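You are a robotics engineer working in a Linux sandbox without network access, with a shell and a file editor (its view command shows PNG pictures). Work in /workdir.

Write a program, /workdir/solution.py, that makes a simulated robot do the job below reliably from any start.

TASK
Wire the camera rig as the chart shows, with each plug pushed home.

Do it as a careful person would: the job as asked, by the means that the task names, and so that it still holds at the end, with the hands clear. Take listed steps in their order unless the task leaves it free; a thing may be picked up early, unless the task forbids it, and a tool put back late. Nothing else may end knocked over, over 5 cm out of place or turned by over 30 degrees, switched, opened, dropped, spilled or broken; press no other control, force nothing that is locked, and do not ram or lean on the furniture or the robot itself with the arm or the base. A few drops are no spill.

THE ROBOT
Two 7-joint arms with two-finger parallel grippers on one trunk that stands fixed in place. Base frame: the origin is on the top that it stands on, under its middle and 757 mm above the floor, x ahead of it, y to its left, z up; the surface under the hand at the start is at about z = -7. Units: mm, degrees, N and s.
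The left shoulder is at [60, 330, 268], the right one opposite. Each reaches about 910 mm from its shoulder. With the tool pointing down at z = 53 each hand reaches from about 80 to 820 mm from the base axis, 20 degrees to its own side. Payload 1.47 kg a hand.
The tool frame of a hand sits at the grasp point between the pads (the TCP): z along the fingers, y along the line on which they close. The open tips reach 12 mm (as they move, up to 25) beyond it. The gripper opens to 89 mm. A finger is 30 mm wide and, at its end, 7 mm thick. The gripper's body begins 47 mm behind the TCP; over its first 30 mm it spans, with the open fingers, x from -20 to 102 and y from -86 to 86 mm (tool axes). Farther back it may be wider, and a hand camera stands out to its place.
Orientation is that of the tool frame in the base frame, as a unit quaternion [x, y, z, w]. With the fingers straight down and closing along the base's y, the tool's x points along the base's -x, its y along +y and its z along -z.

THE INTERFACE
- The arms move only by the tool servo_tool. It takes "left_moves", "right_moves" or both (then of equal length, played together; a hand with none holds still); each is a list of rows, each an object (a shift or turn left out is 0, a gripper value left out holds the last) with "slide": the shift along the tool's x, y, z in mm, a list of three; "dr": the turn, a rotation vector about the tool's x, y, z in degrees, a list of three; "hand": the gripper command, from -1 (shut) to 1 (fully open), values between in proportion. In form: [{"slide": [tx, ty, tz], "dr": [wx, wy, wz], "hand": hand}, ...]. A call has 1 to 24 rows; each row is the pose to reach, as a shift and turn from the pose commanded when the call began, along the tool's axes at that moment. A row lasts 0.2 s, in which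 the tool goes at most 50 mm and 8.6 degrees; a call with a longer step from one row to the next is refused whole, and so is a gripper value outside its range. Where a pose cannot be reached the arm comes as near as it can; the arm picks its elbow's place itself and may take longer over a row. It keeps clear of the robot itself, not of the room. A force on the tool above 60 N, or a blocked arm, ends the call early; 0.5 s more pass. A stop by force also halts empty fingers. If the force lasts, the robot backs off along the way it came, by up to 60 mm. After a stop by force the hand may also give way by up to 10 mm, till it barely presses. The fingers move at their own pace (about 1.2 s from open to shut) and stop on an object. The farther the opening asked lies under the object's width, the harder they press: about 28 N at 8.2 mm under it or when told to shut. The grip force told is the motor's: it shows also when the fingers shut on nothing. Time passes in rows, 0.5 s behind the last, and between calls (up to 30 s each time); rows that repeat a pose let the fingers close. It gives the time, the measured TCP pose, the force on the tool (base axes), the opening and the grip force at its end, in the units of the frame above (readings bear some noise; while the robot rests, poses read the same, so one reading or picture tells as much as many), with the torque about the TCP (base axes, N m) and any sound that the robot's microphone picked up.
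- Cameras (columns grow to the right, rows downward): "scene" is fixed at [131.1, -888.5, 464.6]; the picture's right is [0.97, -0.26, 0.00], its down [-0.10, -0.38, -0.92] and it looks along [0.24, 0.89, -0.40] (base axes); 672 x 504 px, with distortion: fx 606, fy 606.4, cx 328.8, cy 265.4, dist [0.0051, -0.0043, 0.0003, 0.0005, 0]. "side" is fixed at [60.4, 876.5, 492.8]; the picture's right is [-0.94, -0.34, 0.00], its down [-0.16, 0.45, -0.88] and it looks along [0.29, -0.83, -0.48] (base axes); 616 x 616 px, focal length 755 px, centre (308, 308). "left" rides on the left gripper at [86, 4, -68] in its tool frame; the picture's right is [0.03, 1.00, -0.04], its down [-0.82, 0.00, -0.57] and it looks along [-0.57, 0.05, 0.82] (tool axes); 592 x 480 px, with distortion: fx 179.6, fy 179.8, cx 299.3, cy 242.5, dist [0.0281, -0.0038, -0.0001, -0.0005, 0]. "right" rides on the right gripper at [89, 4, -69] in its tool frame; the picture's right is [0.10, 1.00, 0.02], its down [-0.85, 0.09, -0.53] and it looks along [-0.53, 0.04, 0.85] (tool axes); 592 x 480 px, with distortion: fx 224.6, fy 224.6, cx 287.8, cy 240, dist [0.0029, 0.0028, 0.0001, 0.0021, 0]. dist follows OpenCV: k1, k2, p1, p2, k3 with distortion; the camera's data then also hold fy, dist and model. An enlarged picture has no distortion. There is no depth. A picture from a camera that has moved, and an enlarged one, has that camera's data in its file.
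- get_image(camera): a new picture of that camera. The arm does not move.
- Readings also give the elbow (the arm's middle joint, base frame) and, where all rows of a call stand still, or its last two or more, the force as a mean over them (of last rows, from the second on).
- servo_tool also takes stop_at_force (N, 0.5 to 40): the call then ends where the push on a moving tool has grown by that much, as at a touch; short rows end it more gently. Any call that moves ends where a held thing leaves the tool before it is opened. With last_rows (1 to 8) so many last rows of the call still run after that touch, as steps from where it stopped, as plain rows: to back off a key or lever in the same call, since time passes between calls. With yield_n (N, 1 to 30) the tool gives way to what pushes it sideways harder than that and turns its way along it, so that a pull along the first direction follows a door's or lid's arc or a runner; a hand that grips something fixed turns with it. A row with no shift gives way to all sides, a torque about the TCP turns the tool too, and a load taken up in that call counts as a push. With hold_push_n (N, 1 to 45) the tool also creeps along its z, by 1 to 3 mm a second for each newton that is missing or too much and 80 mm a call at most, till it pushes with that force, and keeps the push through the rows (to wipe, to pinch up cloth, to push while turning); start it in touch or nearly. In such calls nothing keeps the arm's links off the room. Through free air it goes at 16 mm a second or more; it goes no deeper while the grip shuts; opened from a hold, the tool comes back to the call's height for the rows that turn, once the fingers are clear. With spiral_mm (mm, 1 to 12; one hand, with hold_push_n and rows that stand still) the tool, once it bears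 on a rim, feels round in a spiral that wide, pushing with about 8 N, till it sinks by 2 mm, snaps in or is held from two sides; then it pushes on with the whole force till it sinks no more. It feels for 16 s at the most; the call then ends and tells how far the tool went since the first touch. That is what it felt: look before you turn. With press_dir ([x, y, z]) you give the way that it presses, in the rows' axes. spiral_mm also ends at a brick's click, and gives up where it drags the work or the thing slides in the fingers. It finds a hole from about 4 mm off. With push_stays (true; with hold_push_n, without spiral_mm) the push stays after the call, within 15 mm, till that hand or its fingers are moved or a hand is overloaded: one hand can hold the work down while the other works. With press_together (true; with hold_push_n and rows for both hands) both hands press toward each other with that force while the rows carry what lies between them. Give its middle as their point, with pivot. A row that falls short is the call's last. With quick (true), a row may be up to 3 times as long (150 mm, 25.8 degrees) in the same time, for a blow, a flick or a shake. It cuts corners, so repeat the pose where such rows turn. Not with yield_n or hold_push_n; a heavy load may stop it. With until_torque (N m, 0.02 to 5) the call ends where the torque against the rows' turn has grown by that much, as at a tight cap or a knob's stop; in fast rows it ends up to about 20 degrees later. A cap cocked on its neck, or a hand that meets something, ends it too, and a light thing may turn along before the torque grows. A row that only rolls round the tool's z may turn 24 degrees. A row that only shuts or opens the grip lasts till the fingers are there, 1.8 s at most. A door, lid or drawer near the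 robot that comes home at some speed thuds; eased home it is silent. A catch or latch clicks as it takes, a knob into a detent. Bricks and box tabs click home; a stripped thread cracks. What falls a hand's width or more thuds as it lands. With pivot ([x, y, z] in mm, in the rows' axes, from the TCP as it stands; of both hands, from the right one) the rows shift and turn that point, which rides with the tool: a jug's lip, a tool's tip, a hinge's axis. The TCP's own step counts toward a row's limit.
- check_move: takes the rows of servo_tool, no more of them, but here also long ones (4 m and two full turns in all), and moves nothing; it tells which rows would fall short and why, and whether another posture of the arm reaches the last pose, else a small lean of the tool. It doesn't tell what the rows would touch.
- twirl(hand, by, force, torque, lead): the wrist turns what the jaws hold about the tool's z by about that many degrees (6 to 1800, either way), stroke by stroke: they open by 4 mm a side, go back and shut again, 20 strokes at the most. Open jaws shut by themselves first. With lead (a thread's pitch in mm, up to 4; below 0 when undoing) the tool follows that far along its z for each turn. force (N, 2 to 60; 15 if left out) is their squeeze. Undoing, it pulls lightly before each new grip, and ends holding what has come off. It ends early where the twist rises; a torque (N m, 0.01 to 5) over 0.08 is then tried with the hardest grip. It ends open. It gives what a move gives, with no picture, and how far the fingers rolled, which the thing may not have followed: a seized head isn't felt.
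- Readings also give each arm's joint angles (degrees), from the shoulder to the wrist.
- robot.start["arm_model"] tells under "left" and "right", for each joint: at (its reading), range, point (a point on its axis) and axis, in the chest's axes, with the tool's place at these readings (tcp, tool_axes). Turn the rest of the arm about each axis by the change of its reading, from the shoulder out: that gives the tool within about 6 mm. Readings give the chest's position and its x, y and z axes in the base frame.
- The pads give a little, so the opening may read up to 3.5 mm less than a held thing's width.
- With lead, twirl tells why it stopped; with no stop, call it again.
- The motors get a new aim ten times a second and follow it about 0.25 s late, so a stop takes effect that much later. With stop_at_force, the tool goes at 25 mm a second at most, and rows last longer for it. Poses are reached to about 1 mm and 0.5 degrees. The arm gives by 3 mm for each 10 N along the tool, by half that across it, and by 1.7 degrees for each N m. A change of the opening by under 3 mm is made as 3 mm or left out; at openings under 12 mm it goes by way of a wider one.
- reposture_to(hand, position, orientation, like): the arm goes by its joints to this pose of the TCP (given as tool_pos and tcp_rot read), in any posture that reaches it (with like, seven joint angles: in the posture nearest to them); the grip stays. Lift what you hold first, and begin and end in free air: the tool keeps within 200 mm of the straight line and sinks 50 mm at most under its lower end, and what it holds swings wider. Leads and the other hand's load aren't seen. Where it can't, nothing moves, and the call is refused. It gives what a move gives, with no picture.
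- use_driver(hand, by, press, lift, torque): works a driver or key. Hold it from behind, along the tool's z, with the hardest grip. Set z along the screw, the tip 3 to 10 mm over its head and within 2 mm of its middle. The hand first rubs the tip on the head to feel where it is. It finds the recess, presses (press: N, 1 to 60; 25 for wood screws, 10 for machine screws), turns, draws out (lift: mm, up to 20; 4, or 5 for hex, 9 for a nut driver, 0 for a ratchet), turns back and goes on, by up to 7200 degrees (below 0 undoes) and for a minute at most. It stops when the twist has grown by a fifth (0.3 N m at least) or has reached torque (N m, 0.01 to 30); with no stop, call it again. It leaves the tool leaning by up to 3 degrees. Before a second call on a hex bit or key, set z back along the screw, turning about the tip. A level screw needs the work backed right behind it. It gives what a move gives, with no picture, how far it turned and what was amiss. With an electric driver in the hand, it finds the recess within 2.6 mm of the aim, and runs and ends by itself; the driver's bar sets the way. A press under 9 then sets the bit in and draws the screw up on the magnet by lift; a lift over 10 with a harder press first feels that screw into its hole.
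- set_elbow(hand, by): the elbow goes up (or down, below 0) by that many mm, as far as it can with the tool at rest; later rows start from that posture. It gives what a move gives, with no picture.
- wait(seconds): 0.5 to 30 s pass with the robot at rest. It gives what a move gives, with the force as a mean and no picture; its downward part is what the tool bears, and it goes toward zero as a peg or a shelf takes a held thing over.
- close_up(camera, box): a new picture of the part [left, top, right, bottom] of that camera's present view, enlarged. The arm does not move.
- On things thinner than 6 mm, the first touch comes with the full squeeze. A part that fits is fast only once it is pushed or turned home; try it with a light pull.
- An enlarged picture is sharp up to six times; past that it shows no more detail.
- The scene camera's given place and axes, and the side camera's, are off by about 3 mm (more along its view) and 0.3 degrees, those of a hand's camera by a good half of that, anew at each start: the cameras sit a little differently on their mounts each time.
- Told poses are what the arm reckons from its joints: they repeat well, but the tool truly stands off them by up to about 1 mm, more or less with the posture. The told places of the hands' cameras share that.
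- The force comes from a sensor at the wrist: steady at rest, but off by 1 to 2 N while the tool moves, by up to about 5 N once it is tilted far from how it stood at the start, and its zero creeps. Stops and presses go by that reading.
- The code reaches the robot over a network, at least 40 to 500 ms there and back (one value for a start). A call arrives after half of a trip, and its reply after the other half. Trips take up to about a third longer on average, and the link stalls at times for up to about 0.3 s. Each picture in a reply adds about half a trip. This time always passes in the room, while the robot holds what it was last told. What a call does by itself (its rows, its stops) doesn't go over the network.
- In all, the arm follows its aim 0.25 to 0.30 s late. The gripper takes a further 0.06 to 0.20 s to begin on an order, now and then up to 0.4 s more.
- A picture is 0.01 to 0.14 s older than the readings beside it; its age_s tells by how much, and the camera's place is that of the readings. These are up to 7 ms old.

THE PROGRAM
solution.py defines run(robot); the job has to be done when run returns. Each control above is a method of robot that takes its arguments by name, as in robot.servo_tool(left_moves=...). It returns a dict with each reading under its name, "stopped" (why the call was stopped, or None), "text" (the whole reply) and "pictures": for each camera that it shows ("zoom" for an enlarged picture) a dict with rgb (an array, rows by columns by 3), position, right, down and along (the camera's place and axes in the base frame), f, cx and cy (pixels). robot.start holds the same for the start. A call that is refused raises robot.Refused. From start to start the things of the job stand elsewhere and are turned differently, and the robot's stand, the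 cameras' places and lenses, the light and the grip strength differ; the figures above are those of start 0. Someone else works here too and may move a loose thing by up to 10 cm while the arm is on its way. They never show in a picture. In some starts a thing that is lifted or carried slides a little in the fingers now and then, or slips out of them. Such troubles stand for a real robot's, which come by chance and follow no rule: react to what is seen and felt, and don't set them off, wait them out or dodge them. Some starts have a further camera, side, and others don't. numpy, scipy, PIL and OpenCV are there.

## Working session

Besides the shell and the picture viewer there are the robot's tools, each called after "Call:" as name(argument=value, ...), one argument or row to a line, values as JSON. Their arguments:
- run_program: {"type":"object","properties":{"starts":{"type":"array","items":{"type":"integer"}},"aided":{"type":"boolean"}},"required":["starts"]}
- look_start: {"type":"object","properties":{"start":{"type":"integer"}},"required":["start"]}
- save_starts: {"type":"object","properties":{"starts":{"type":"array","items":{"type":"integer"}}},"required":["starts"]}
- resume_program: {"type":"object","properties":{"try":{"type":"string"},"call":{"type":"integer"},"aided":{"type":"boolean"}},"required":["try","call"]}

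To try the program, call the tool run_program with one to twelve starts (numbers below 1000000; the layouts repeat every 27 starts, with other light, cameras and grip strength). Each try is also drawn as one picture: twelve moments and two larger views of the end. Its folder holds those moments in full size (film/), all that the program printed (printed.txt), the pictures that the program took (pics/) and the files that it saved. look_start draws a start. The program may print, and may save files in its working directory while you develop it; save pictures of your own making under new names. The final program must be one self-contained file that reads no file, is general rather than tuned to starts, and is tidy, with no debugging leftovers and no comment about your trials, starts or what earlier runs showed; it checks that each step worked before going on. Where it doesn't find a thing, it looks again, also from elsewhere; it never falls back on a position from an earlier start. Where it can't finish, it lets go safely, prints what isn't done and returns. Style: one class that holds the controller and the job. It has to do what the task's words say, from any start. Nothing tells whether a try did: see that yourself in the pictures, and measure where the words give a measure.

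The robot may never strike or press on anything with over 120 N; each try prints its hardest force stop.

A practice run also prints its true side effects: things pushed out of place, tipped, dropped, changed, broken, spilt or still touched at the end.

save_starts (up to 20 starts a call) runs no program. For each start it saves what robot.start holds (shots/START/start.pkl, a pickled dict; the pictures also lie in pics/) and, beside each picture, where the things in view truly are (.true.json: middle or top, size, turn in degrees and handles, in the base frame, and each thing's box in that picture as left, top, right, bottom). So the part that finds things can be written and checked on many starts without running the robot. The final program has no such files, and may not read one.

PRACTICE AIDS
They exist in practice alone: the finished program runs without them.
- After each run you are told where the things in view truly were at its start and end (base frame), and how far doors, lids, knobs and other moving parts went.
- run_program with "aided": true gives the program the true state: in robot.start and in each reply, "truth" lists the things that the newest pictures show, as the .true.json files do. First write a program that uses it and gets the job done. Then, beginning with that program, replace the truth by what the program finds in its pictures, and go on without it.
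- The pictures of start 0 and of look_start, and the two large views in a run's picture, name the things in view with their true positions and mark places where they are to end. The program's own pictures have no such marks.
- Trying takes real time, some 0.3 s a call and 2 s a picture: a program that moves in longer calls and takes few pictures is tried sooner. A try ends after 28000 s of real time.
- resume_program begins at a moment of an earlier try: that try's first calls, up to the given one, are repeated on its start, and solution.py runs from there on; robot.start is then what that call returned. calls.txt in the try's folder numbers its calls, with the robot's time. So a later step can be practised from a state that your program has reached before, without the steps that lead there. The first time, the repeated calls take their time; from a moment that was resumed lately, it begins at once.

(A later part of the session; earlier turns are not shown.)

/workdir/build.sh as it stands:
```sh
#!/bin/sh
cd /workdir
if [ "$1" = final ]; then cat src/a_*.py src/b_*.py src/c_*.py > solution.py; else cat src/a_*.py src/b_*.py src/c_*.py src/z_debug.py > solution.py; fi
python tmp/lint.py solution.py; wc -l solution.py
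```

View /workdir/tmp/a.png

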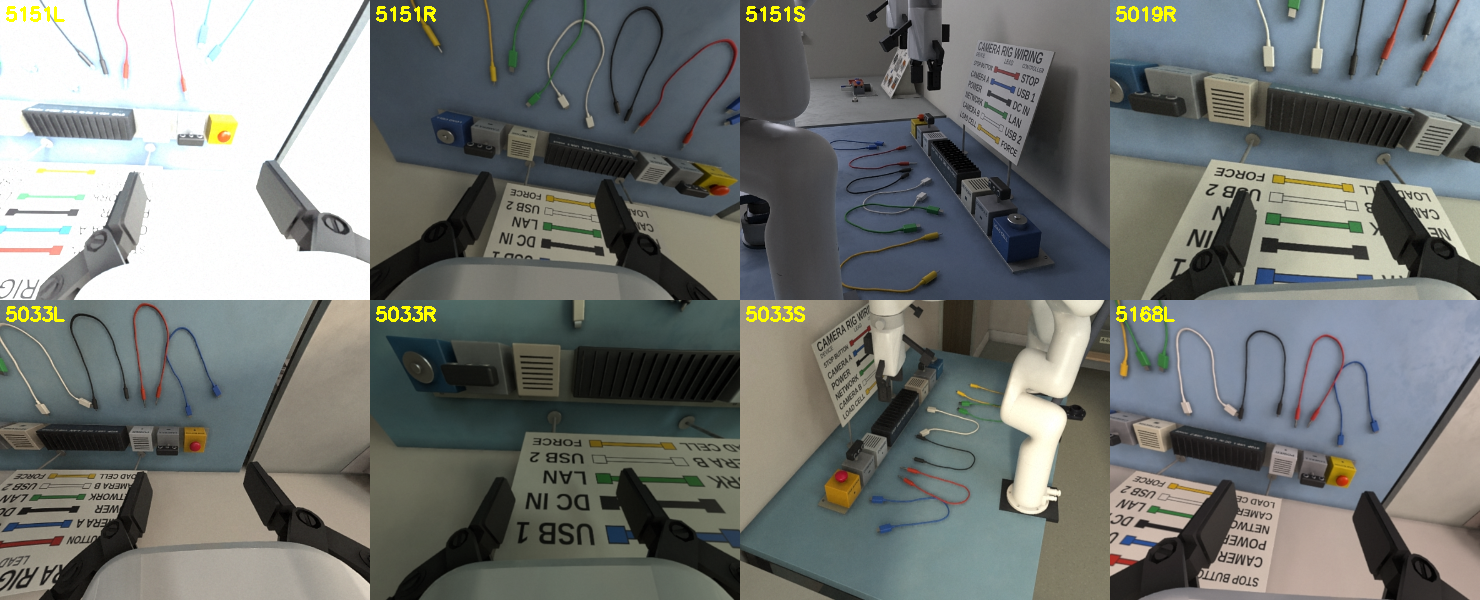

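```bash
cd /workdir && ./build.sh && cp -r src tmp/src_035
```

```text
1674 solution.py
```

Call:
run_program(
  starts=[879472,5151,5181,5019,5166,5022,5063,5095,5008,5054,5183,5100],
)

```text
start 879472: the program ran to its end; ended at 779 s after 388 calls; force stops 0; side effects: none; picture: runs/045_start879472/film.png
truly, at the start (base frame, mm): red lead middle [283.0, 177.0, 2.0]; red plug middle [421.0, 158.0, 6.0], turned -116.0 degrees; red plug middle [382.0, 79.0, 6.0], turned -114.0 degrees; blue lead middle [299.0, 252.0, 4.0]; blue plug middle [332.0, 400.0, 6.0], turned -22.0 degrees; blue plug middle [409.0, 293.0, 6.0], turned -31.0 degrees; black lead middle [286.0, 96.0, 3.0]; black plug middle [407.0, 120.0, 6.0], turned -102.0 degrees; black plug middle [404.0, 28.0, 6.0], turned -102.0 degrees; green lead middle [226.0, -208.0, 3.0]; green plug middle [338.0, -259.0, 6.0], turned -89.0 degrees; green plug middle [357.0, -144.0, 6.0], turned -75.0 degrees; white lead middle [266.0, -9.0, 2.0]; white plug middle [350.0, -102.0, 6.0], turned -110.0 degrees; white plug middle [385.0, -44.0, 6.0], turned -134.0 degrees; yellow lead middle [232.0, -228.0, 2.0]
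truly, at the end (base frame, mm): red lead middle [414.0, 224.0, 18.0]; red plug middle [528.0, 377.0, 33.0], turned -98.0 degrees; red plug middle [487.0, 98.0, 33.0], turned -98.0 degrees; blue lead middle [378.0, 189.0, 17.0]; blue plug middle [503.0, 284.0, 34.0], turned -97.0 degrees; blue plug middle [470.0, 58.0, 33.0], turned -102.0 degrees; black lead middle [364.0, 124.0, 14.0]; black plug middle [489.0, 191.0, 33.0], turned -98.0 degrees; black plug middle [465.0, 14.0, 33.0], turned -99.0 degrees; green lead middle [332.0, -105.0, 14.0]; green plug middle [436.0, -206.0, 33.0], turned -98.0 degrees; green plug middle [461.0, -29.0, 33.0], turned -98.0 degrees; white lead middle [328.0, -168.0, 16.0]; white plug middle [419.0, -298.0, 33.0], turned -101.0 degrees; white plug middle [452.0, -72.0, 34.0], turned -97.0 degrees; yellow lead middle [330.0, -236.0, 15.0]
All twelve plugs are home.

start 5151: the program ran to its end; ended at 7112 s after 3276 calls; force stops 0; side effects: none; picture: runs/045_start5151/film.png
truly, at the start (base frame, mm): red lead middle [340.0, 314.0, -4.0]; red plug middle [488.0, 377.0, 0.0], turned -83.0 degrees; red plug middle [442.0, 229.0, 0.0], turned -111.0 degrees; blue lead middle [298.0, 507.0, -4.0]; blue plug middle [415.0, 456.0, 0.0], turned -136.0 degrees; blue plug middle [378.0, 428.0, 0.0], turned -105.0 degrees; black lead middle [293.0, 148.0, -4.0]; black plug middle [419.0, 182.0, 0.0], turned -94.0 degrees; black plug middle [400.0, 144.0, 0.0], turned -60.0 degrees; green lead middle [252.0, -36.0, -2.0]; green plug middle [307.0, -126.0, 0.0], turned -100.0 degrees; green plug middle [392.0, -78.0, 0.0], turned -134.0 degrees; white lead middle [309.0, 23.0, -4.0]; white plug middle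 [392.0, -1.0, 0.0], turned -53.0 degrees; white plug middle [444.0, 80.0, 0.0], turned -65.0 degrees; yellow lead middle [194.0, -217.0, -4.0]
truly, at the end (base frame, mm): red lead middle [315.0, 187.0, -4.0]; red plug middle [430.0, 302.0, 0.0], turned -55.0 degrees; red plug middle [422.0, 192.0, 0.0], turned -62.0 degrees; blue lead middle [406.0, 32.0, 31.0]; blue plug middle [319.0, 63.0, 5.0], turned -46.0 degrees; blue plug middle [500.0, 157.0, 27.0], turned -94.0 degrees; black lead middle [323.0, 69.0, -4.0]; black plug middle [418.0, 174.0, 0.0], turned -55.0 degrees; black plug middle [448.0, 59.0, 0.0], turned -67.0 degrees; green lead middle [360.0, 0.0, 8.0]; green plug middle [460.0, -98.0, 25.0], turned -102.0 degrees; green plug middle [490.0, 78.0, 25.0], turned -98.0 degrees; white lead middle [313.0, -109.0, 1.0]; white plug middle [444.0, -193.0, 25.0], turned -99.0 degrees; white plug middle [398.0, 8.0, 0.0], turned -44.0 degrees; yellow lead middle [359.0, -124.0, 10.0]
Not done: no plug is home in STOP BUTTON, CAMERA A, POWER, STOP, DC IN, USB 2.

start 5181: the program ran to its end; ended at 1028 s after 472 calls; force stops 0; side effects: none; picture: runs/045_start5181/film.png
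truly, at the start (base frame, mm): red lead middle [273.0, 199.0, -6.0]; red plug middle [411.0, 203.0, -2.0], turned -107.0 degrees; red plug middle [385.0, 119.0, -2.0], turned -107.0 degrees; blue lead middle [326.0, 490.0, -6.0]; blue plug middle [441.0, 414.0, -2.0], turned -127.0 degrees; blue plug middle [345.0, 368.0, -2.0], turned -154.0 degrees; black lead middle [244.0, 115.0, -5.0]; black plug middle [319.0, 177.0, -2.0], turned -110.0 degrees; black plug middle [398.0, 61.0, -2.0], turned -96.0 degrees; green lead middle [143.0, -46.0, -6.0]; green plug middle [224.0, -128.0, -2.0], turned -99.0 degrees; green plug middle [291.0, -39.0, -2.0], turned -109.0 degrees; white lead middle [256.0, -43.0, -3.0]; white plug middle [368.0, -95.0, -2.0], turned -98.0 degrees; white plug middle [380.0, -8.0, -2.0], turned -98.0 degrees; yellow lead middle [88.0, -207.0, -6.0]
truly, at the end (base frame, mm): red lead middle [405.0, 301.0, 7.0]; red plug middle [540.0, 412.0, 25.0], turned -105.0 degrees; red plug middle [467.0, 137.0, 25.0], turned -105.0 degrees; blue lead middle [375.0, 246.0, 8.0]; blue plug middle [506.0, 323.0, 26.0], turned -105.0 degrees; blue plug middle [447.0, 99.0, 25.0], turned -105.0 degrees; black lead middle [346.0, 174.0, 6.0]; black plug middle [481.0, 231.0, 24.0], turned -104.0 degrees; black plug middle [435.0, 59.0, 24.0], turned -105.0 degrees; green lead middle [290.0, -43.0, 6.0]; green plug middle [381.0, -156.0, 24.0], turned -105.0 degrees; green plug middle [427.0, 17.0, 25.0], turned -104.0 degrees; white lead middle [282.0, -120.0, 11.0]; white plug middle [354.0, -247.0, 25.0], turned -105.0 degrees; white plug middle [414.0, -24.0, 25.0], turned -104.0 degrees; yellow lead middle [273.0, -176.0, 9.0]
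All twelve plugs are home.

start 5019: the program ran to its end; ended at 922 s after 441 calls; force stops 0; side effects: none; picture: runs/045_start5019/film.png
truly, at the start (base frame, mm): red lead middle [273.0, 199.0, -6.0]; red plug middle [411.0, 203.0, -2.0], turned -107.0 degrees; red plug middle [385.0, 119.0, -2.0], turned -107.0 degrees; blue lead middle [324.0, 489.0, -6.0]; blue plug middle [439.0, 414.0, -2.0], turned -126.0 degrees; blue plug middle [344.0, 368.0, -2.0], turned -153.0 degrees; black lead middle [253.0, 114.0, -5.0]; black plug middle [342.0, 187.0, -2.0], turned -95.0 degrees; black plug middle [397.0, 61.0, -2.0], turned -96.0 degrees; green lead middle [143.0, -46.0, -6.0]; green plug middle [225.0, -128.0, -2.0], turned -99.0 degrees; green plug middle [291.0, -39.0, -2.0], turned -108.0 degrees; white lead middle [256.0, -43.0, -3.0]; white plug middle [368.0, -95.0, -2.0], turned -98.0 degrees; white plug middle [380.0, -8.0, -2.0], turned -98.0 degrees; yellow lead middle [88.0, -207.0, -6.0]
truly, at the end (base frame, mm): red lead middle [400.0, 294.0, 6.0]; red plug middle [540.0, 412.0, 25.0], turned -105.0 degrees; red plug middle [467.0, 138.0, 25.0], turned -105.0 degrees; blue lead middle [371.0, 240.0, 8.0]; blue plug middle [506.0, 323.0, 25.0], turned -103.0 degrees; blue plug middle [447.0, 100.0, 25.0], turned -106.0 degrees; black lead middle [369.0, 207.0, 6.0]; black plug middle [482.0, 232.0, 24.0], turned -106.0 degrees; black plug middle [436.0, 59.0, 24.0], turned -106.0 degrees; green lead middle [290.0, -42.0, 6.0]; green plug middle [381.0, -156.0, 25.0], turned -105.0 degrees; green plug middle [427.0, 17.0, 25.0], turned -104.0 degrees; white lead middle [282.0, -121.0, 10.0]; white plug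 middle [355.0, -247.0, 25.0], turned -105.0 degrees; white plug middle [414.0, -23.0, 25.0], turned -104.0 degrees; yellow lead middle [273.0, -176.0, 9.0]
All twelve plugs are home.

start 5166: the program ran to its end; ended at 1365 s after 774 calls; force stops 1, the hardest at 68 N; side effects: none; picture: runs/045_start5166/film.png
truly, at the start (base frame, mm): red lead middle [305.0, 376.0, 3.0]; red plug middle [427.0, 344.0, 5.0], turned -124.0 degrees; red plug middle [413.0, 287.0, 5.0], turned -123.0 degrees; blue lead middle [270.0, 411.0, 1.0]; blue plug middle [348.0, 513.0, 4.0], turned -58.0 degrees; blue plug middle [395.0, 439.0, 4.0], turned -58.0 degrees; black lead middle [314.0, 154.0, 1.0]; black plug middle [432.0, 204.0, 5.0], turned -87.0 degrees; black plug middle [437.0, 116.0, 5.0], turned -87.0 degrees; green lead middle [213.0, -22.0, 1.0]; green plug middle [328.0, -31.0, 4.0], turned -83.0 degrees; green plug middle [340.0, 4.0, 4.0], turned -87.0 degrees; white lead middle [306.0, 142.0, 2.0]; white plug middle [392.0, 36.0, 4.0], turned -129.0 degrees; white plug middle [443.0, 174.0, 4.0], turned -98.0 degrees; yellow lead middle [256.0, -301.0, 1.0]
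truly, at the end (base frame, mm): red lead middle [371.0, 339.0, 15.0]; red plug middle [478.0, 480.0, 31.0], turned -90.0 degrees; red plug middle [476.0, 194.0, 30.0], turned -90.0 degrees; blue lead middle [359.0, 269.0, 15.0]; blue plug middle [467.0, 385.0, 31.0], turned -90.0 degrees; blue plug middle [466.0, 153.0, 31.0], turned -90.0 degrees; black lead middle [356.0, 221.0, 12.0]; black plug middle [467.0, 291.0, 30.0], turned -91.0 degrees; black plug middle [466.0, 111.0, 30.0], turned -91.0 degrees; green lead middle [351.0, -20.0, 12.0]; green plug middle [466.0, -110.0, 31.0], turned -91.0 degrees; green plug middle [467.0, 69.0, 31.0], turned -90.0 degrees; white lead middle [356.0, -87.0, 15.0]; white plug middle [463.0, -204.0, 31.0], turned -93.0 degrees; white plug middle [465.0, 28.0, 31.0], turned -90.0 degrees; yellow lead middle [368.0, -155.0, 14.0]
All twelve plugs are home.

start 5022: the program ran to its end; ended at 874 s after 445 calls; force stops 0; side effects: none; picture: runs/045_start5022/film.png
truly, at the start (base frame, mm): red lead middle [125.0, 148.0, -4.0]; red plug middle [199.0, 219.0, -1.0], turned -83.0 degrees; red plug middle [258.0, 219.0, -1.0], turned -50.0 degrees; blue lead middle [233.0, 322.0, -4.0]; blue plug middle [257.0, 426.0, -1.0], turned -43.0 degrees; blue plug middle [336.0, 420.0, -1.0], turned -28.0 degrees; black lead middle [190.0, -6.0, -4.0]; black plug middle [287.0, 83.0, -1.0], turned -43.0 degrees; black plug middle [289.0, 36.0, -1.0], turned -41.0 degrees; green lead middle [190.0, -142.0, -3.0]; green plug middle [277.0, -210.0, -1.0], turned -89.0 degrees; green plug middle [339.0, -86.0, -1.0], turned -79.0 degrees; white lead middle [240.0, -98.0, -4.0]; white plug middle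 [368.0, -113.0, -1.0], turned -77.0 degrees; white plug middle [348.0, -27.0, -1.0], turned -77.0 degrees; yellow lead middle [265.0, -340.0, -4.0]
truly, at the end (base frame, mm): red lead middle [300.0, 280.0, 8.0]; red plug middle [394.0, 429.0, 26.0], turned -85.0 degrees; red plug middle [417.0, 145.0, 26.0], turned -85.0 degrees; blue lead middle [292.0, 212.0, 10.0]; blue plug middle [391.0, 334.0, 26.0], turned -85.0 degrees; blue plug middle [409.0, 103.0, 26.0], turned -88.0 degrees; black lead middle [329.0, 132.0, 24.0]; black plug middle [399.0, 240.0, 25.0], turned -88.0 degrees; black plug middle [413.0, 61.0, 25.0], turned -85.0 degrees; green lead middle [310.0, -81.0, 8.0]; green plug middle [433.0, -160.0, 26.0], turned -85.0 degrees; green plug middle [418.0, 19.0, 26.0], turned -85.0 degrees; white lead middle [321.0, -146.0, 9.0]; white plug middle [438.0, -254.0, 25.0], turned -86.0 degrees; white plug middle [419.0, -24.0, 26.0], turned -83.0 degrees; yellow lead middle [338.0, -213.0, 11.0]
All twelve plugs are home.

start 5063: the program ran to its end; ended at 1255 s after 570 calls; force stops 0; side effects: none; picture: runs/045_start5063/film.png
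truly, at the start (base frame, mm): red lead middle [352.0, 126.0, -7.0]; red plug middle [472.0, 117.0, -4.0], turned -114.0 degrees; red plug middle [470.0, 50.0, -4.0], turned -138.0 degrees; blue lead middle [360.0, 270.0, -7.0]; blue plug middle [482.0, 340.0, -4.0], turned -75.0 degrees; blue plug middle [476.0, 235.0, -4.0], turned -80.0 degrees; black lead middle [284.0, -33.0, -5.0]; black plug middle [412.0, 0.0, -4.0], turned -89.0 degrees; black plug middle [395.0, -45.0, -3.0], turned -79.0 degrees; green lead middle [233.0, -282.0, -7.0]; green plug middle [313.0, -325.0, -4.0], turned -81.0 degrees; green plug middle [368.0, -325.0, -4.0], turned -126.0 degrees; white lead middle [299.0, -81.0, -6.0]; white plug middle [424.0, -116.0, -4.0], turned -91.0 degrees; white plug middle [412.0, -76.0, -4.0], turned -105.0 degrees; yellow lead middle [206.0, -526.0, -7.0]
truly, at the end (base frame, mm): red lead middle [408.0, 102.0, 8.0]; red plug middle [531.0, 235.0, 23.0], turned -98.0 degrees; red plug middle [489.0, -46.0, 23.0], turned -99.0 degrees; blue lead middle [397.0, 67.0, 9.0]; blue plug middle [505.0, 143.0, 24.0], turned -99.0 degrees; blue plug middle [473.0, -86.0, 23.0], turned -99.0 degrees; black lead middle [366.0, -23.0, 3.0]; black plug middle [493.0, 48.0, 23.0], turned -98.0 degrees; black plug middle [466.0, -128.0, 23.0], turned -100.0 degrees; green lead middle [333.0, -242.0, 4.0]; green plug middle [436.0, -347.0, 23.0], turned -99.0 degrees; green plug middle [462.0, -171.0, 23.0], turned -98.0 degrees; white lead middle [330.0, -308.0, 6.0]; white plug middle [420.0, -441.0, 23.0], turned -99.0 degrees; white plug middle [454.0, -212.0, 23.0], turned -98.0 degrees; yellow lead middle [331.0, -378.0, 7.0]
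All twelve plugs are home.

start 5095: the program ran to its end; ended at 833 s after 403 calls; force stops 0; side effects: none; picture: runs/045_start5095/film.png
truly, at the start (base frame, mm): red lead middle [389.0, 369.0, -2.0]; red plug middle [526.0, 369.0, 1.0], turned -109.0 degrees; red plug middle [500.0, 285.0, 1.0], turned -109.0 degrees; blue lead middle [328.0, 448.0, -2.0]; blue plug middle [443.0, 508.0, 1.0], turned -84.0 degrees; blue plug middle [454.0, 416.0, 1.0], turned -80.0 degrees; black lead middle [334.0, 156.0, -3.0]; black plug middle [462.0, 147.0, 1.0], turned -113.0 degrees; black plug middle [427.0, 66.0, 1.0], turned -113.0 degrees; green lead middle [275.0, 16.0, -2.0]; green plug middle [327.0, -103.0, 1.0], turned -138.0 degrees; green plug middle [392.0, -44.0, 1.0], turned -135.0 degrees; white lead middle [291.0, 104.0, -1.0]; white plug middle [392.0, 32.0, 1.0], turned -103.0 degrees; white plug middle [422.0, 110.0, 1.0], turned -103.0 degrees; yellow lead middle [184.0, -194.0, -3.0]
truly, at the end (base frame, mm): red lead middle [474.0, 361.0, 10.0]; red plug middle [610.0, 488.0, 27.0], turned -104.0 degrees; red plug middle [537.0, 213.0, 27.0], turned -105.0 degrees; blue lead middle [448.0, 323.0, 11.0]; blue plug middle [576.0, 399.0, 27.0], turned -105.0 degrees; blue plug middle [517.0, 175.0, 27.0], turned -105.0 degrees; black lead middle [423.0, 218.0, 10.0]; black plug middle [552.0, 306.0, 27.0], turned -103.0 degrees; black plug middle [505.0, 134.0, 27.0], turned -104.0 degrees; green lead middle [362.0, 7.0, 10.0]; green plug middle [451.0, -80.0, 27.0], turned -104.0 degrees; green plug middle [497.0, 93.0, 27.0], turned -104.0 degrees; white lead middle [353.0, -25.0, 11.0]; white plug middle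 [424.0, -170.0, 28.0], turned -106.0 degrees; white plug middle [484.0, 53.0, 27.0], turned -105.0 degrees; yellow lead middle [344.0, -100.0, 14.0]
All twelve plugs are home.

start 5008: the program ran to its end; ended at 941 s after 466 calls; force stops 0; side effects: none; picture: runs/045_start5008/film.png
truly, at the start (base frame, mm): red lead middle [191.0, 202.0, -7.0]; red plug middle [324.0, 268.0, -3.0], turned -84.0 degrees; red plug middle [309.0, 192.0, -3.0], turned -61.0 degrees; blue lead middle [187.0, 237.0, -6.0]; blue plug middle [253.0, 328.0, -3.0], turned -60.0 degrees; blue plug middle [337.0, 247.0, -3.0], turned -79.0 degrees; black lead middle [159.0, 37.0, -7.0]; black plug middle [249.0, 75.0, -3.0], turned -117.0 degrees; black plug middle [286.0, 57.0, -3.0], turned -53.0 degrees; green lead middle [203.0, -189.0, -6.0]; green plug middle [339.0, -120.0, -3.0], turned -54.0 degrees; green plug middle [203.0, -65.0, -2.0], turned -39.0 degrees; white lead middle [211.0, -65.0, -7.0]; white plug middle [338.0, -86.0, -3.0], turned -79.0 degrees; white plug middle [322.0, 1.0, -3.0], turned -79.0 degrees; yellow lead middle [335.0, -250.0, -7.0]
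truly, at the end (base frame, mm): red lead middle [273.0, 256.0, 8.0]; red plug middle [361.0, 409.0, 24.0], turned -84.0 degrees; red plug middle [394.0, 126.0, 23.0], turned -84.0 degrees; blue lead middle [268.0, 189.0, 5.0]; blue plug middle [363.0, 313.0, 23.0], turned -83.0 degrees; blue plug middle [388.0, 84.0, 23.0], turned -86.0 degrees; black lead middle [270.0, 115.0, 7.0]; black plug middle [374.0, 219.0, 23.0], turned -84.0 degrees; black plug middle [394.0, 41.0, 24.0], turned -84.0 degrees; green lead middle [303.0, -114.0, 6.0]; green plug middle [420.0, -178.0, 23.0], turned -84.0 degrees; green plug middle [400.0, -1.0, 23.0], turned -82.0 degrees; white lead middle [309.0, -163.0, 6.0]; white plug middle [429.0, -273.0, 23.0], turned -84.0 degrees; white plug middle [403.0, -42.0, 24.0], turned -84.0 degrees; yellow lead middle [329.0, -237.0, 6.0]
All twelve plugs are home.

start 5054: the program ran to its end; ended at 953 s after 449 calls; force stops 0; side effects: none; picture: runs/045_start5054/film.png
truly, at the start (base frame, mm): red lead middle [288.0, 182.0, -3.0]; red plug middle [399.0, 263.0, 0.0], turned -72.0 degrees; red plug middle [426.0, 180.0, 0.0], turned -72.0 degrees; blue lead middle [228.0, 275.0, -3.0]; blue plug middle [270.0, 403.0, 0.0], turned -46.0 degrees; blue plug middle [359.0, 308.0, 0.0], turned -38.0 degrees; black lead middle [295.0, 51.0, -2.0]; black plug middle [441.0, 105.0, 0.0], turned -79.0 degrees; black plug middle [375.0, 26.0, 0.0], turned -62.0 degrees; green lead middle [308.0, -255.0, -3.0]; green plug middle [437.0, -237.0, 0.0], turned -62.0 degrees; green plug middle [396.0, -159.0, 0.0], turned -62.0 degrees; white lead middle [278.0, 41.0, 0.0]; white plug middle [371.0, -50.0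, 0.0], turned -106.0 degrees; white plug middle [414.0, 79.0, 0.0], turned -91.0 degrees; yellow lead middle [266.0, -407.0, -3.0]
truly, at the end (base frame, mm): red lead middle [369.0, 253.0, 13.0]; red plug middle [459.0, 418.0, 26.0], turned -86.0 degrees; red plug middle [476.0, 131.0, 26.0], turned -86.0 degrees; blue lead middle [358.0, 212.0, 11.0]; blue plug middle [455.0, 322.0, 26.0], turned -85.0 degrees; blue plug middle [470.0, 90.0, 27.0], turned -88.0 degrees; black lead middle [426.0, 75.0, 19.0]; black plug middle [462.0, 227.0, 26.0], turned -84.0 degrees; black plug middle [473.0, 49.0, 26.0], turned -86.0 degrees; green lead middle [369.0, -94.0, 6.0]; green plug middle [489.0, -171.0, 26.0], turned -86.0 degrees; green plug middle [477.0, 8.0, 26.0], turned -85.0 degrees; white lead middle [394.0, -130.0, 12.0]; white plug middle [492.0, -265.0, 26.0], turned -88.0 degrees; white plug middle [478.0, -32.0, 27.0], turned -87.0 degrees; yellow lead middle [394.0, -220.0, 10.0]
All twelve plugs are home.

start 5183: the program ran to its end; ended at 1002 s after 482 calls; force stops 0; side effects: none; picture: runs/045_start5183/film.png
truly, at the start (base frame, mm): red lead middle [250.0, 195.0, -6.0]; red plug middle [383.0, 239.0, -2.0], turned -90.0 degrees; red plug middle [382.0, 150.0, -2.0], turned -90.0 degrees; blue lead middle [183.0, 432.0, -6.0]; blue plug middle [269.0, 417.0, -2.0], turned -159.0 degrees; blue plug middle [258.0, 289.0, -2.0], turned -148.0 degrees; black lead middle [222.0, 155.0, -5.0]; black plug middle [341.0, 180.0, -2.0], turned -111.0 degrees; black plug middle [344.0, 111.0, -2.0], turned -79.0 degrees; green lead middle [269.0, -128.0, -6.0]; green plug middle [372.0, -148.0, -2.0], turned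 -67.0 degrees; green plug middle [407.0, -66.0, -2.0], turned -77.0 degrees; white lead middle [293.0, 45.0, -6.0]; white plug middle [391.0, -29.0, -2.0], turned -102.0 degrees; white plug middle [434.0, 90.0, -2.0], turned -83.0 degrees; yellow lead middle [243.0, -281.0, -6.0]
truly, at the end (base frame, mm): red lead middle [363.0, 337.0, 8.0]; red plug middle [460.0, 486.0, 25.0], turned -86.0 degrees; red plug middle [479.0, 207.0, 25.0], turned -86.0 degrees; blue lead middle [356.0, 274.0, 4.0]; blue plug middle [456.0, 390.0, 25.0], turned -86.0 degrees; blue plug middle [471.0, 162.0, 24.0], turned -86.0 degrees; black lead middle [355.0, 185.0, 9.0]; black plug middle [463.0, 295.0, 25.0], turned -84.0 degrees; black plug middle [474.0, 118.0, 25.0], turned -86.0 degrees; green lead middle [368.0, -23.0, 6.0]; green plug middle [491.0, -103.0, 25.0], turned -86.0 degrees; green plug middle [479.0, 75.0, 25.0], turned -86.0 degrees; white lead middle [379.0, -91.0, 7.0]; white plug middle [496.0, -198.0, 25.0], turned -86.0 degrees; white plug middle [480.0, 30.0, 25.0], turned -86.0 degrees; yellow lead middle [394.0, -162.0, 9.0]
All twelve plugs are home.

start 5100: the program ran to its end; ended at 1163 s after 539 calls; force stops 0; side effects: none; picture: runs/045_start5100/film.png
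truly, at the start (base frame, mm): red lead middle [273.0, 199.0, -6.0]; red plug middle [411.0, 203.0, -2.0], turned -107.0 degrees; red plug middle [385.0, 119.0, -2.0], turned -107.0 degrees; blue lead middle [323.0, 489.0, -6.0]; blue plug middle [437.0, 413.0, -2.0], turned -126.0 degrees; blue plug middle [344.0, 368.0, -2.0], turned -152.0 degrees; black lead middle [251.0, 114.0, -5.0]; black plug middle [337.0, 185.0, -2.0], turned -98.0 degrees; black plug middle [397.0, 61.0, -2.0], turned -96.0 degrees; green lead middle [143.0, -46.0, -6.0]; green plug middle [224.0, -128.0, -2.0], turned -99.0 degrees; green plug middle [291.0, -39.0, -2.0], turned -108.0 degrees; white lead middle [256.0, -43.0, -3.0]; white plug middle [368.0, -95.0, -2.0], turned -98.0 degrees; white plug middle [380.0, -8.0, -2.0], turned -98.0 degrees; yellow lead middle [88.0, -207.0, -6.0]
truly, at the end (base frame, mm): red lead middle [400.0, 301.0, 7.0]; red plug middle [540.0, 412.0, 25.0], turned -105.0 degrees; red plug middle [467.0, 137.0, 25.0], turned -105.0 degrees; blue lead middle [372.0, 240.0, 8.0]; blue plug middle [506.0, 323.0, 24.0], turned -105.0 degrees; blue plug middle [447.0, 100.0, 25.0], turned -107.0 degrees; black lead middle [348.0, 176.0, 6.0]; black plug middle [482.0, 231.0, 24.0], turned -105.0 degrees; black plug middle [435.0, 59.0, 24.0], turned -105.0 degrees; green lead middle [290.0, -44.0, 7.0]; green plug middle [381.0, -156.0, 24.0], turned -105.0 degrees; green plug middle [427.0, 17.0, 25.0], turned -105.0 degrees; white lead middle [282.0, -121.0, 10.0]; white plug middle [355.0, -247.0, 25.0], turned -105.0 degrees; white plug middle [414.0, -24.0, 25.0], turned -105.0 degrees; yellow lead middle [273.0, -176.0, 9.0]
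All twelve plugs are home.
```

```bash
cd /workdir && ls runs/045_start5151/pics | head -30 && ls runs/045_start5151/pics | wc -l && cat tmp/t62.py && python tmp/t62.py runs/045_start5151 0 20
```

```text
000_left.json
000_left.png
000_right.json
000_right.png
000_scene.json
000_scene.png
000_side.json
000_side.png
003_left.json
003_left.png
004_right.json
004_right.png
007_zoom.json
007_zoom.png
009_zoom.json
009_zoom.png
012_zoom.json
012_zoom.png
014_zoom.json
014_zoom.png
018_zoom.json
018_zoom.png
022_zoom.json
022_zoom.png
027_zoom.json
027_zoom.png
029_zoom.json
029_zoom.png
032_zoom.json
032_zoom.png
2916
import sys,glob,json,cv2,numpy as np
d=sys.argv[1]
fs=sorted(glob.glob(d+'/pics/*zoom.png'),key=lambda f:int(f.split('/')[-1].split('_')[0]))
print([f.split('/')[-1][:3] for f in fs[:22]])
ims=[]
for f in fs[int(sys.argv[2]):int(sys.argv[3])]:
    im=cv2.imread(f)[::-1,::-1]; s=min(480/im.shape[1],200/im.shape[0]); im=cv2.resize(im,None,fx=s,fy=s,interpolation=cv2.INTER_AREA)
    c=np.zeros((200,480,3),np.uint8); c[:im.shape[0],:im.shape[1]]=im; cv2.putText(c,f.split('/')[-1][:3],(2,14),0,0.5,(0,255,255)); ims.append(c)
while len(ims)%3: ims.append(ims[0]*0)
cv2.imwrite('tmp/a.png',np.vstack([np.hstack(ims[i:i+3]) for i in range(0,len(ims),3)]))
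['007', '009', '012', '014', '018', '022', '027', '029', '032', '034', '039', '041', '044', '046', '049', '050', '054', '055', '059', '060', '064', '067']
```

View /workdir/tmp/a.png

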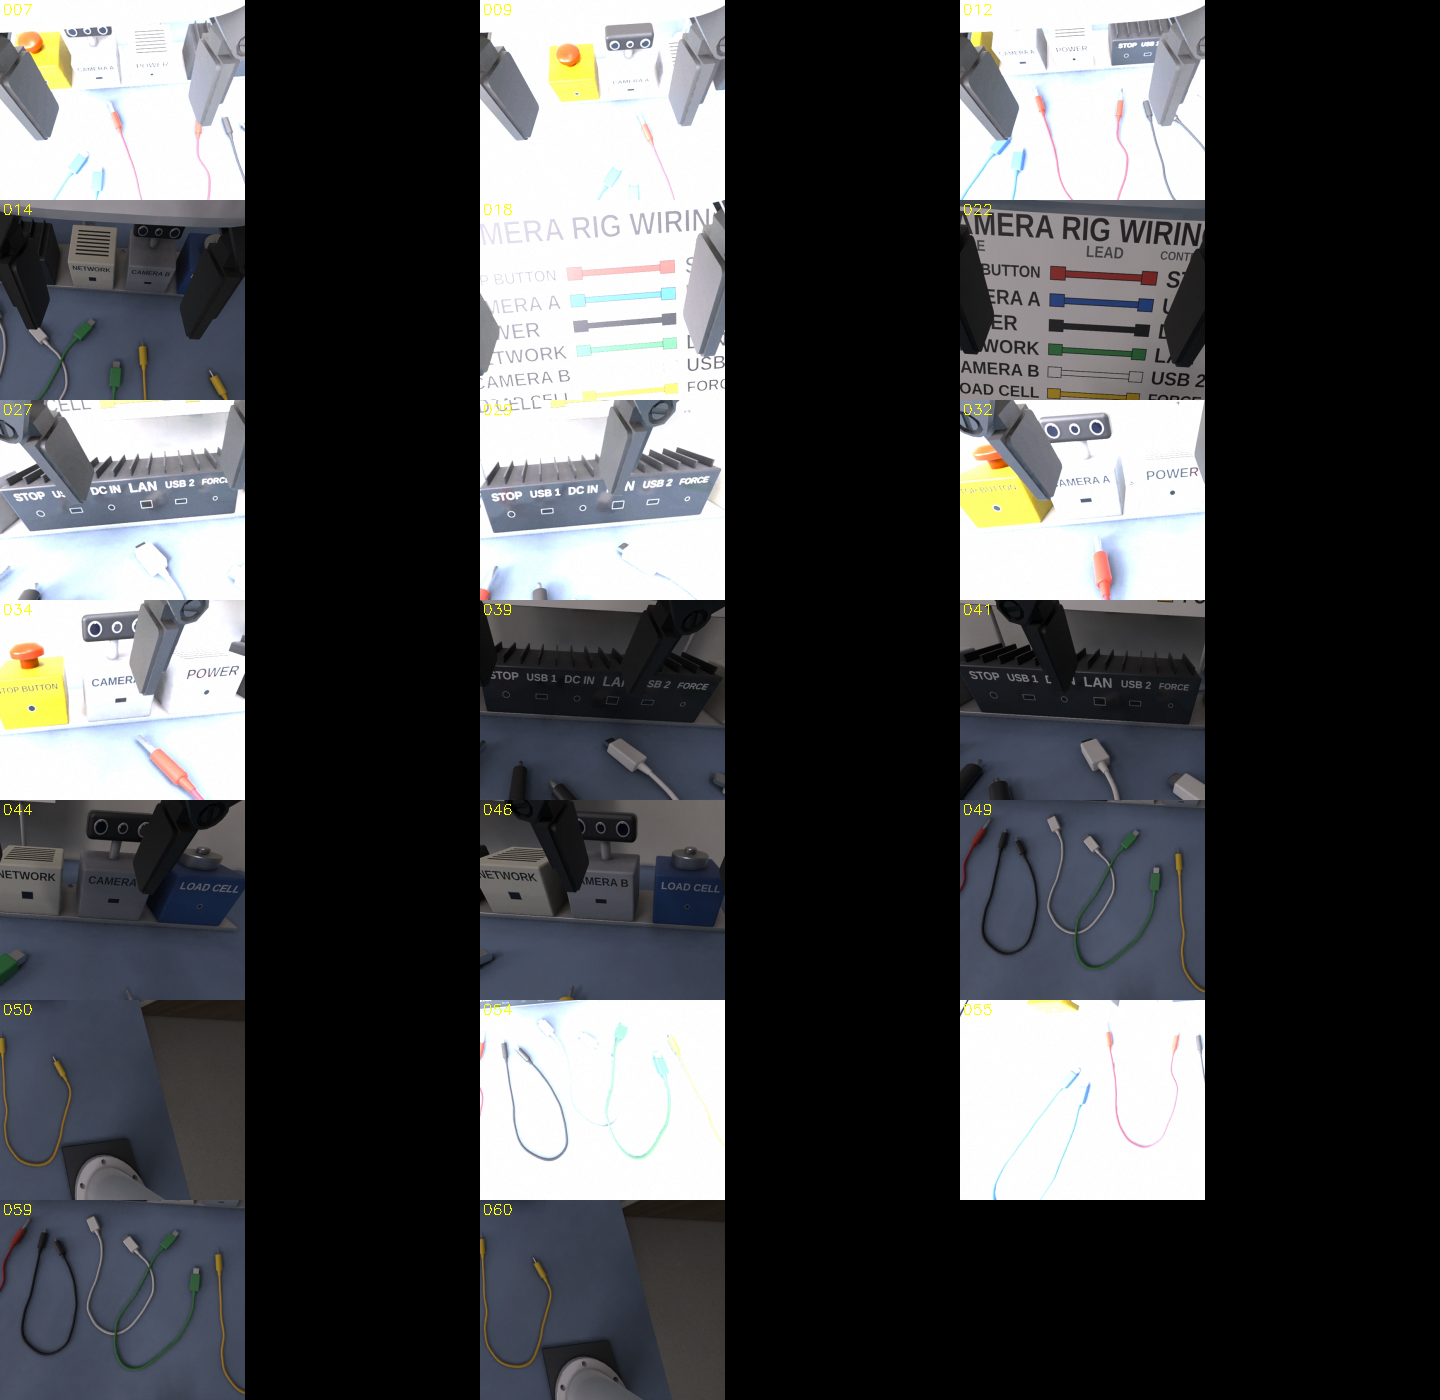

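```bash
cd /workdir && cat tmp/odd.sh tmp/lg.sh; cat src/z_debug.py; tmp/odd.sh runs/045_start5166 | sed -E 's/( -?[0-9.]+\/[0-9]+){7,}//' | cut -c1-170
```

```text
#!/bin/sh
# only the goes that did not run straight through
python /workdir/tmp/brief.py "$@" | grep -E "==|order|^t |MISS|!|reloc|drag|PRESS|pop|thud|EXC|REFUSED|ROLL|gap" | sed -E 's/ gap(-?[0-9.]+)\/\.([0-9]+)/ \1\/\2/g'
#!/bin/bash
# lg.sh run from to
d=$(printf "/workdir/runs/%03d_start%s" ${1%.*} ${1#*.})
awk -F'[][ ]' -v a=$2 -v b=$3 '$2>=a && $2<=b' $d/log.txt | sed -E "s/(left|right) joints allow a turn[^]]*\]//; s/stops so far[^N]*N//; s/$([ -z "$4" ] && echo 'J \[[^]]*\]' || echo ZZZ)//; s/'stop_at_force': //; s/ +/ /g; s/\((left|right) hand\): //; s/the force on the tool changed by as much as was asked.*/FORCE/; s/the (left|right) tool went since the first touch/went/; s/, / /g" | cut -c1-210


# ===== development layer =====
import pickle as _pk, time as _time, traceback as _tb
np.set_printoptions(precision=1, suppress=True, linewidth=250)
_D = dict(call=0, ev=[], t=0.0, truth=None, job=None, log=None)

def _log(*a):
    if _D['log'] is None: _D['log'] = open('log.txt', 'w')
    print(f"[{_D['call']} {_D['t']:.0f}]", *a, file=_D['log'], flush=True)

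def _fmt(x):
    if isinstance(x, Record):
        return '{' + ' '.join(f'{k}={_fmt(v)}' for k, v in vars(x).items() if k not in ('plan', 'seen_from', 'cord', 'axes', 'rgb', 'shares', 'points', 'view')) + '}'
    if isinstance(x, (list, tuple)): return '[' + ', '.join(_fmt(v) for v in x) + ']'
    if isinstance(x, (float, np.floating)): return f'{x:.2f}'
    return ' '.join(str(x).split())

class _Spy:
    def __init__(s, robot): s._r = robot; s.start = robot.start; s.Refused = robot.Refused
    def __getattr__(s, name):
        def call(**kw):
            _D['call'] += 1
            try: r = getattr(s._r, name)(**kw)
            except Exception as e:
                _log('REFUSED', name, e); raise
            if r.get('time') is not None: _D['t'] = r['time']
            for p in r.get('pictures', {}).values(): p['call'] = _D['call']
            if r.get('pictures'): _D['truth'] = r.get('truth')
            if name == 'check_move' and 'short' in r['text']: _log('   check', r['text'][:300].replace('\n', ' '))
            if name in ('servo_tool', 'reposture_to', 'wait', 'set_elbow'):
                h = kw.get('hand') or ('left' if 'left_moves' in kw else 'right')
                extra = [l[:110] for l in r['text'].split('\n') if not l.startswith(('left_', 'right_', 'chest', 'time', 'stops so far')) and 'joints allow' not in l]
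                _log('   .', h[0], len(kw.get(h + '_moves', [])), {k: v for k, v in kw.items() if k in ('stop_at_force', 'hold_push_n', 'spiral_mm', 'by')} or '',
                     r[h + '_tool_pos'], 'F', r[h + '_ft_force'], 'w', r[h + '_gripper_width'], r[h + '_gripper_force'], 'J', [round(a) for a in r[h + '_joint angles']], *extra)
            return r
        return call

def _lite(v): return Record(**{k: x for k, x in vars(v).items() if k != 'rgb'})
_make_view, _make_plan, _fit_plug, _landings = make_view, make_plan, fit_plug, landings
def make_view(p, *a):
    v = _make_view(p, *a); v.call = p.get('call', 0); return v
def _rig():
    j = _D['job']; return Record(origin=j.origin, yaw=j.yaw, scale=j.scale, sockets=[Record(**vars(s)) for s in j.sockets])
def make_plan(views, *a):
    _D['ev'].append(dict(tag='plan', call=_D['call'], views=[_lite(v) for v in views], args=a[:-1], rig=_rig(), truth=_D['truth'], where=_D['where'][-1])); return _make_plan(views, *a)
def _true(pose, kind, scale, guess):
    T = [t for t in _D['truth'] or [] if 'plug' in t['name']]; off = scale * (kind.pin - 10.3) / 2
    c = pose[:3] + turn(*pose[3:])[:, 0] * off
    T = [t for t in T if np.linalg.norm(t['centre'] - c) < 11]
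    if T:
        t = min(T, key=lambda t: np.linalg.norm(t['centre'] - c)); dy = wrap(t.get('yaw', 0) + 90 - guess[3])
        return np.r_[(t['centre'] - guess[:3]) @ turn(*guess[3:]) - [off, 0, 0], dy, t.get('tilt', 90) - 90 - guess[4]]
def _record(views, kind, scale, guess, f, held=False):
    tr = _true(f.pose, kind, scale, guess)
    _log('  fit', _D['where'][-1], np.r_[(f.pose - guess)[:3] @ turn(*guess[3:]), wrap((f.pose - guess)[3:])], f'{f.seen:.2f}', 'true', tr)
    _D['ev'].append(dict(tag='fit', call=_D['call'], views=[_lite(v) for v in views], kind=kind, scale=scale, guess=guess, fit=Record(pose=f.pose.copy(), seen=f.seen), true=tr, where=_D['where'][-1], colour=_D.get('colour')))
def fit_plug(views, kind, scale, guess, trials, doubt, held=False):
    f = _fit_plug(views, kind, scale, guess, trials, doubt, held)
    if _D['where'][-1] != 'close_look': _record(views, kind, scale, guess, f)
    return f
_fit_loose_plug = fit_loose_plug
def fit_loose_plug(views, kind, scale, guess):
    f = _fit_loose_plug(views, kind, scale, guess); _record(views, kind, scale, guess, f); return f
def landings(plan, plug, cord, grip, width, slide):
    w = _landings(plan, plug, cord, grip, width, slide)
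    _log('  landing', round(float(covered(clutter(plan, plug, cord), plan, flat(grip), -17, 17, (-w[0][1] / 2 - 8, w[0][1] / 2 + 8)))), (w[0][0] - grip)[:3] @ turn(grip[3]), round(w[0][1] - width, 1))
    _D['ev'].append(dict(tag='landing', call=_D['call'], way=(0, *w[0]), grip=grip)); return w
_D['where'] = ['']
def _wrap(name, show_args, show_result):
    fn = getattr(RigWirer, name, None)
    if fn is None: return
    def method(self, *a, **k):
        if name == 'wire': _D['colour'] = a[0]
        if show_args: _log('>', name, _fmt(a))
        _D['where'].append(name); r = fn(self, *a, **k); _D['where'].pop()
        if show_result: _log('<', name, _fmt(r))
        if name == 'plug_in': _pk.dump(_D['ev'], open('ev.pkl', 'wb'))
        return r
    setattr(RigWirer, name, method)
for _n in ('overview',): _wrap(_n, 0, 0)
for _n in ('wire', 'plug_in', 'lay_down', 'press_home'): _wrap(_n, 1, 0)
for _n in ('search', 'close_look', 'look_in_hand', 'gap', 'fetch', 'grip', 'carry', 'insert', 'choose_order', 'free_place', 'read_chart', 'push', 'hidden_plugs', 'check_plugs'): _wrap(_n, 0, 1)

_guarded = RigWirer.guarded
def _g(self, step, *a):
    if step == self.clear_hands: return _guarded(self, step, *a)
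    def traced(*a):
        try: return step(*a)
        except Exception: _log('EXC', _tb.format_exc()); raise
    return _guarded(self, traced, *a)
RigWirer.guarded = _g

def run(robot):
    t = _time.time(); c = _time.process_time(); job = _D['job'] = RigWirer(_Spy(robot))
    try: job.run()
    except Exception: print(_tb.format_exc()[-700:]); _log(_tb.format_exc())
    _log('END', _fmt(_rig()), job.mounts, 'real', round(_time.time() - t), 'cpu', round(_time.process_time() - c))
    _pk.dump(_D['ev'], open('ev.pkl', 'wb'))
== runs/045_start5166
< choose_order [black, green, yellow, white, red, blue]
219 whi(396,31,-39) 1.21>CAMERA B L-cord-out-reloc
235 whi(368,144,70) 1.11>USB 2 c.77(z7,p-6,r-29) L169@-35 !grip MISS
279 whi(366,140,73) 1.27>USB 2 c.77(z5,p-8,r-1) L206@-35 !grip MISS
296 whi(376,158,76) 1.06>USB 2 c.83(z7,p-12,r-10) L165@-40 !grip MISS
317 whi(393,155,75) 1.30>USB 2 L-cord-reloc
397 red(407,291,-44) 1.26>STOP L2@0 Lb-cord-out-reloc
417 red(401,208,-52) 1.34>STOP c.64 L H(3,-1,6).71 !FORCE !push H(2,0,-0).73 !FORCE !push H(1,0,1).67 !FORCE !push !insert
548 red(412,187,-33) 1.33>STOP c.70 L H(2,0,-1).73 !FORCE !push H(2,0,-3).74 H(2,0,-2).71 !insert
621 red(426,226,-3) 0.00>STOP L4@-0 Lb-cord-drag
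676 blu(399,436,21) 1.11>USB 1 c.75 MISS
683 blu(399,436,22) 1.11>USB 1 L-cord-out-drag
722 blu(312,428,77) 1.24>CAMERA A c.82 L3@0 L H(-2,2,-2).94 P(2,0,0) snap
t 1365 ])} real 1694 cpu 25
```

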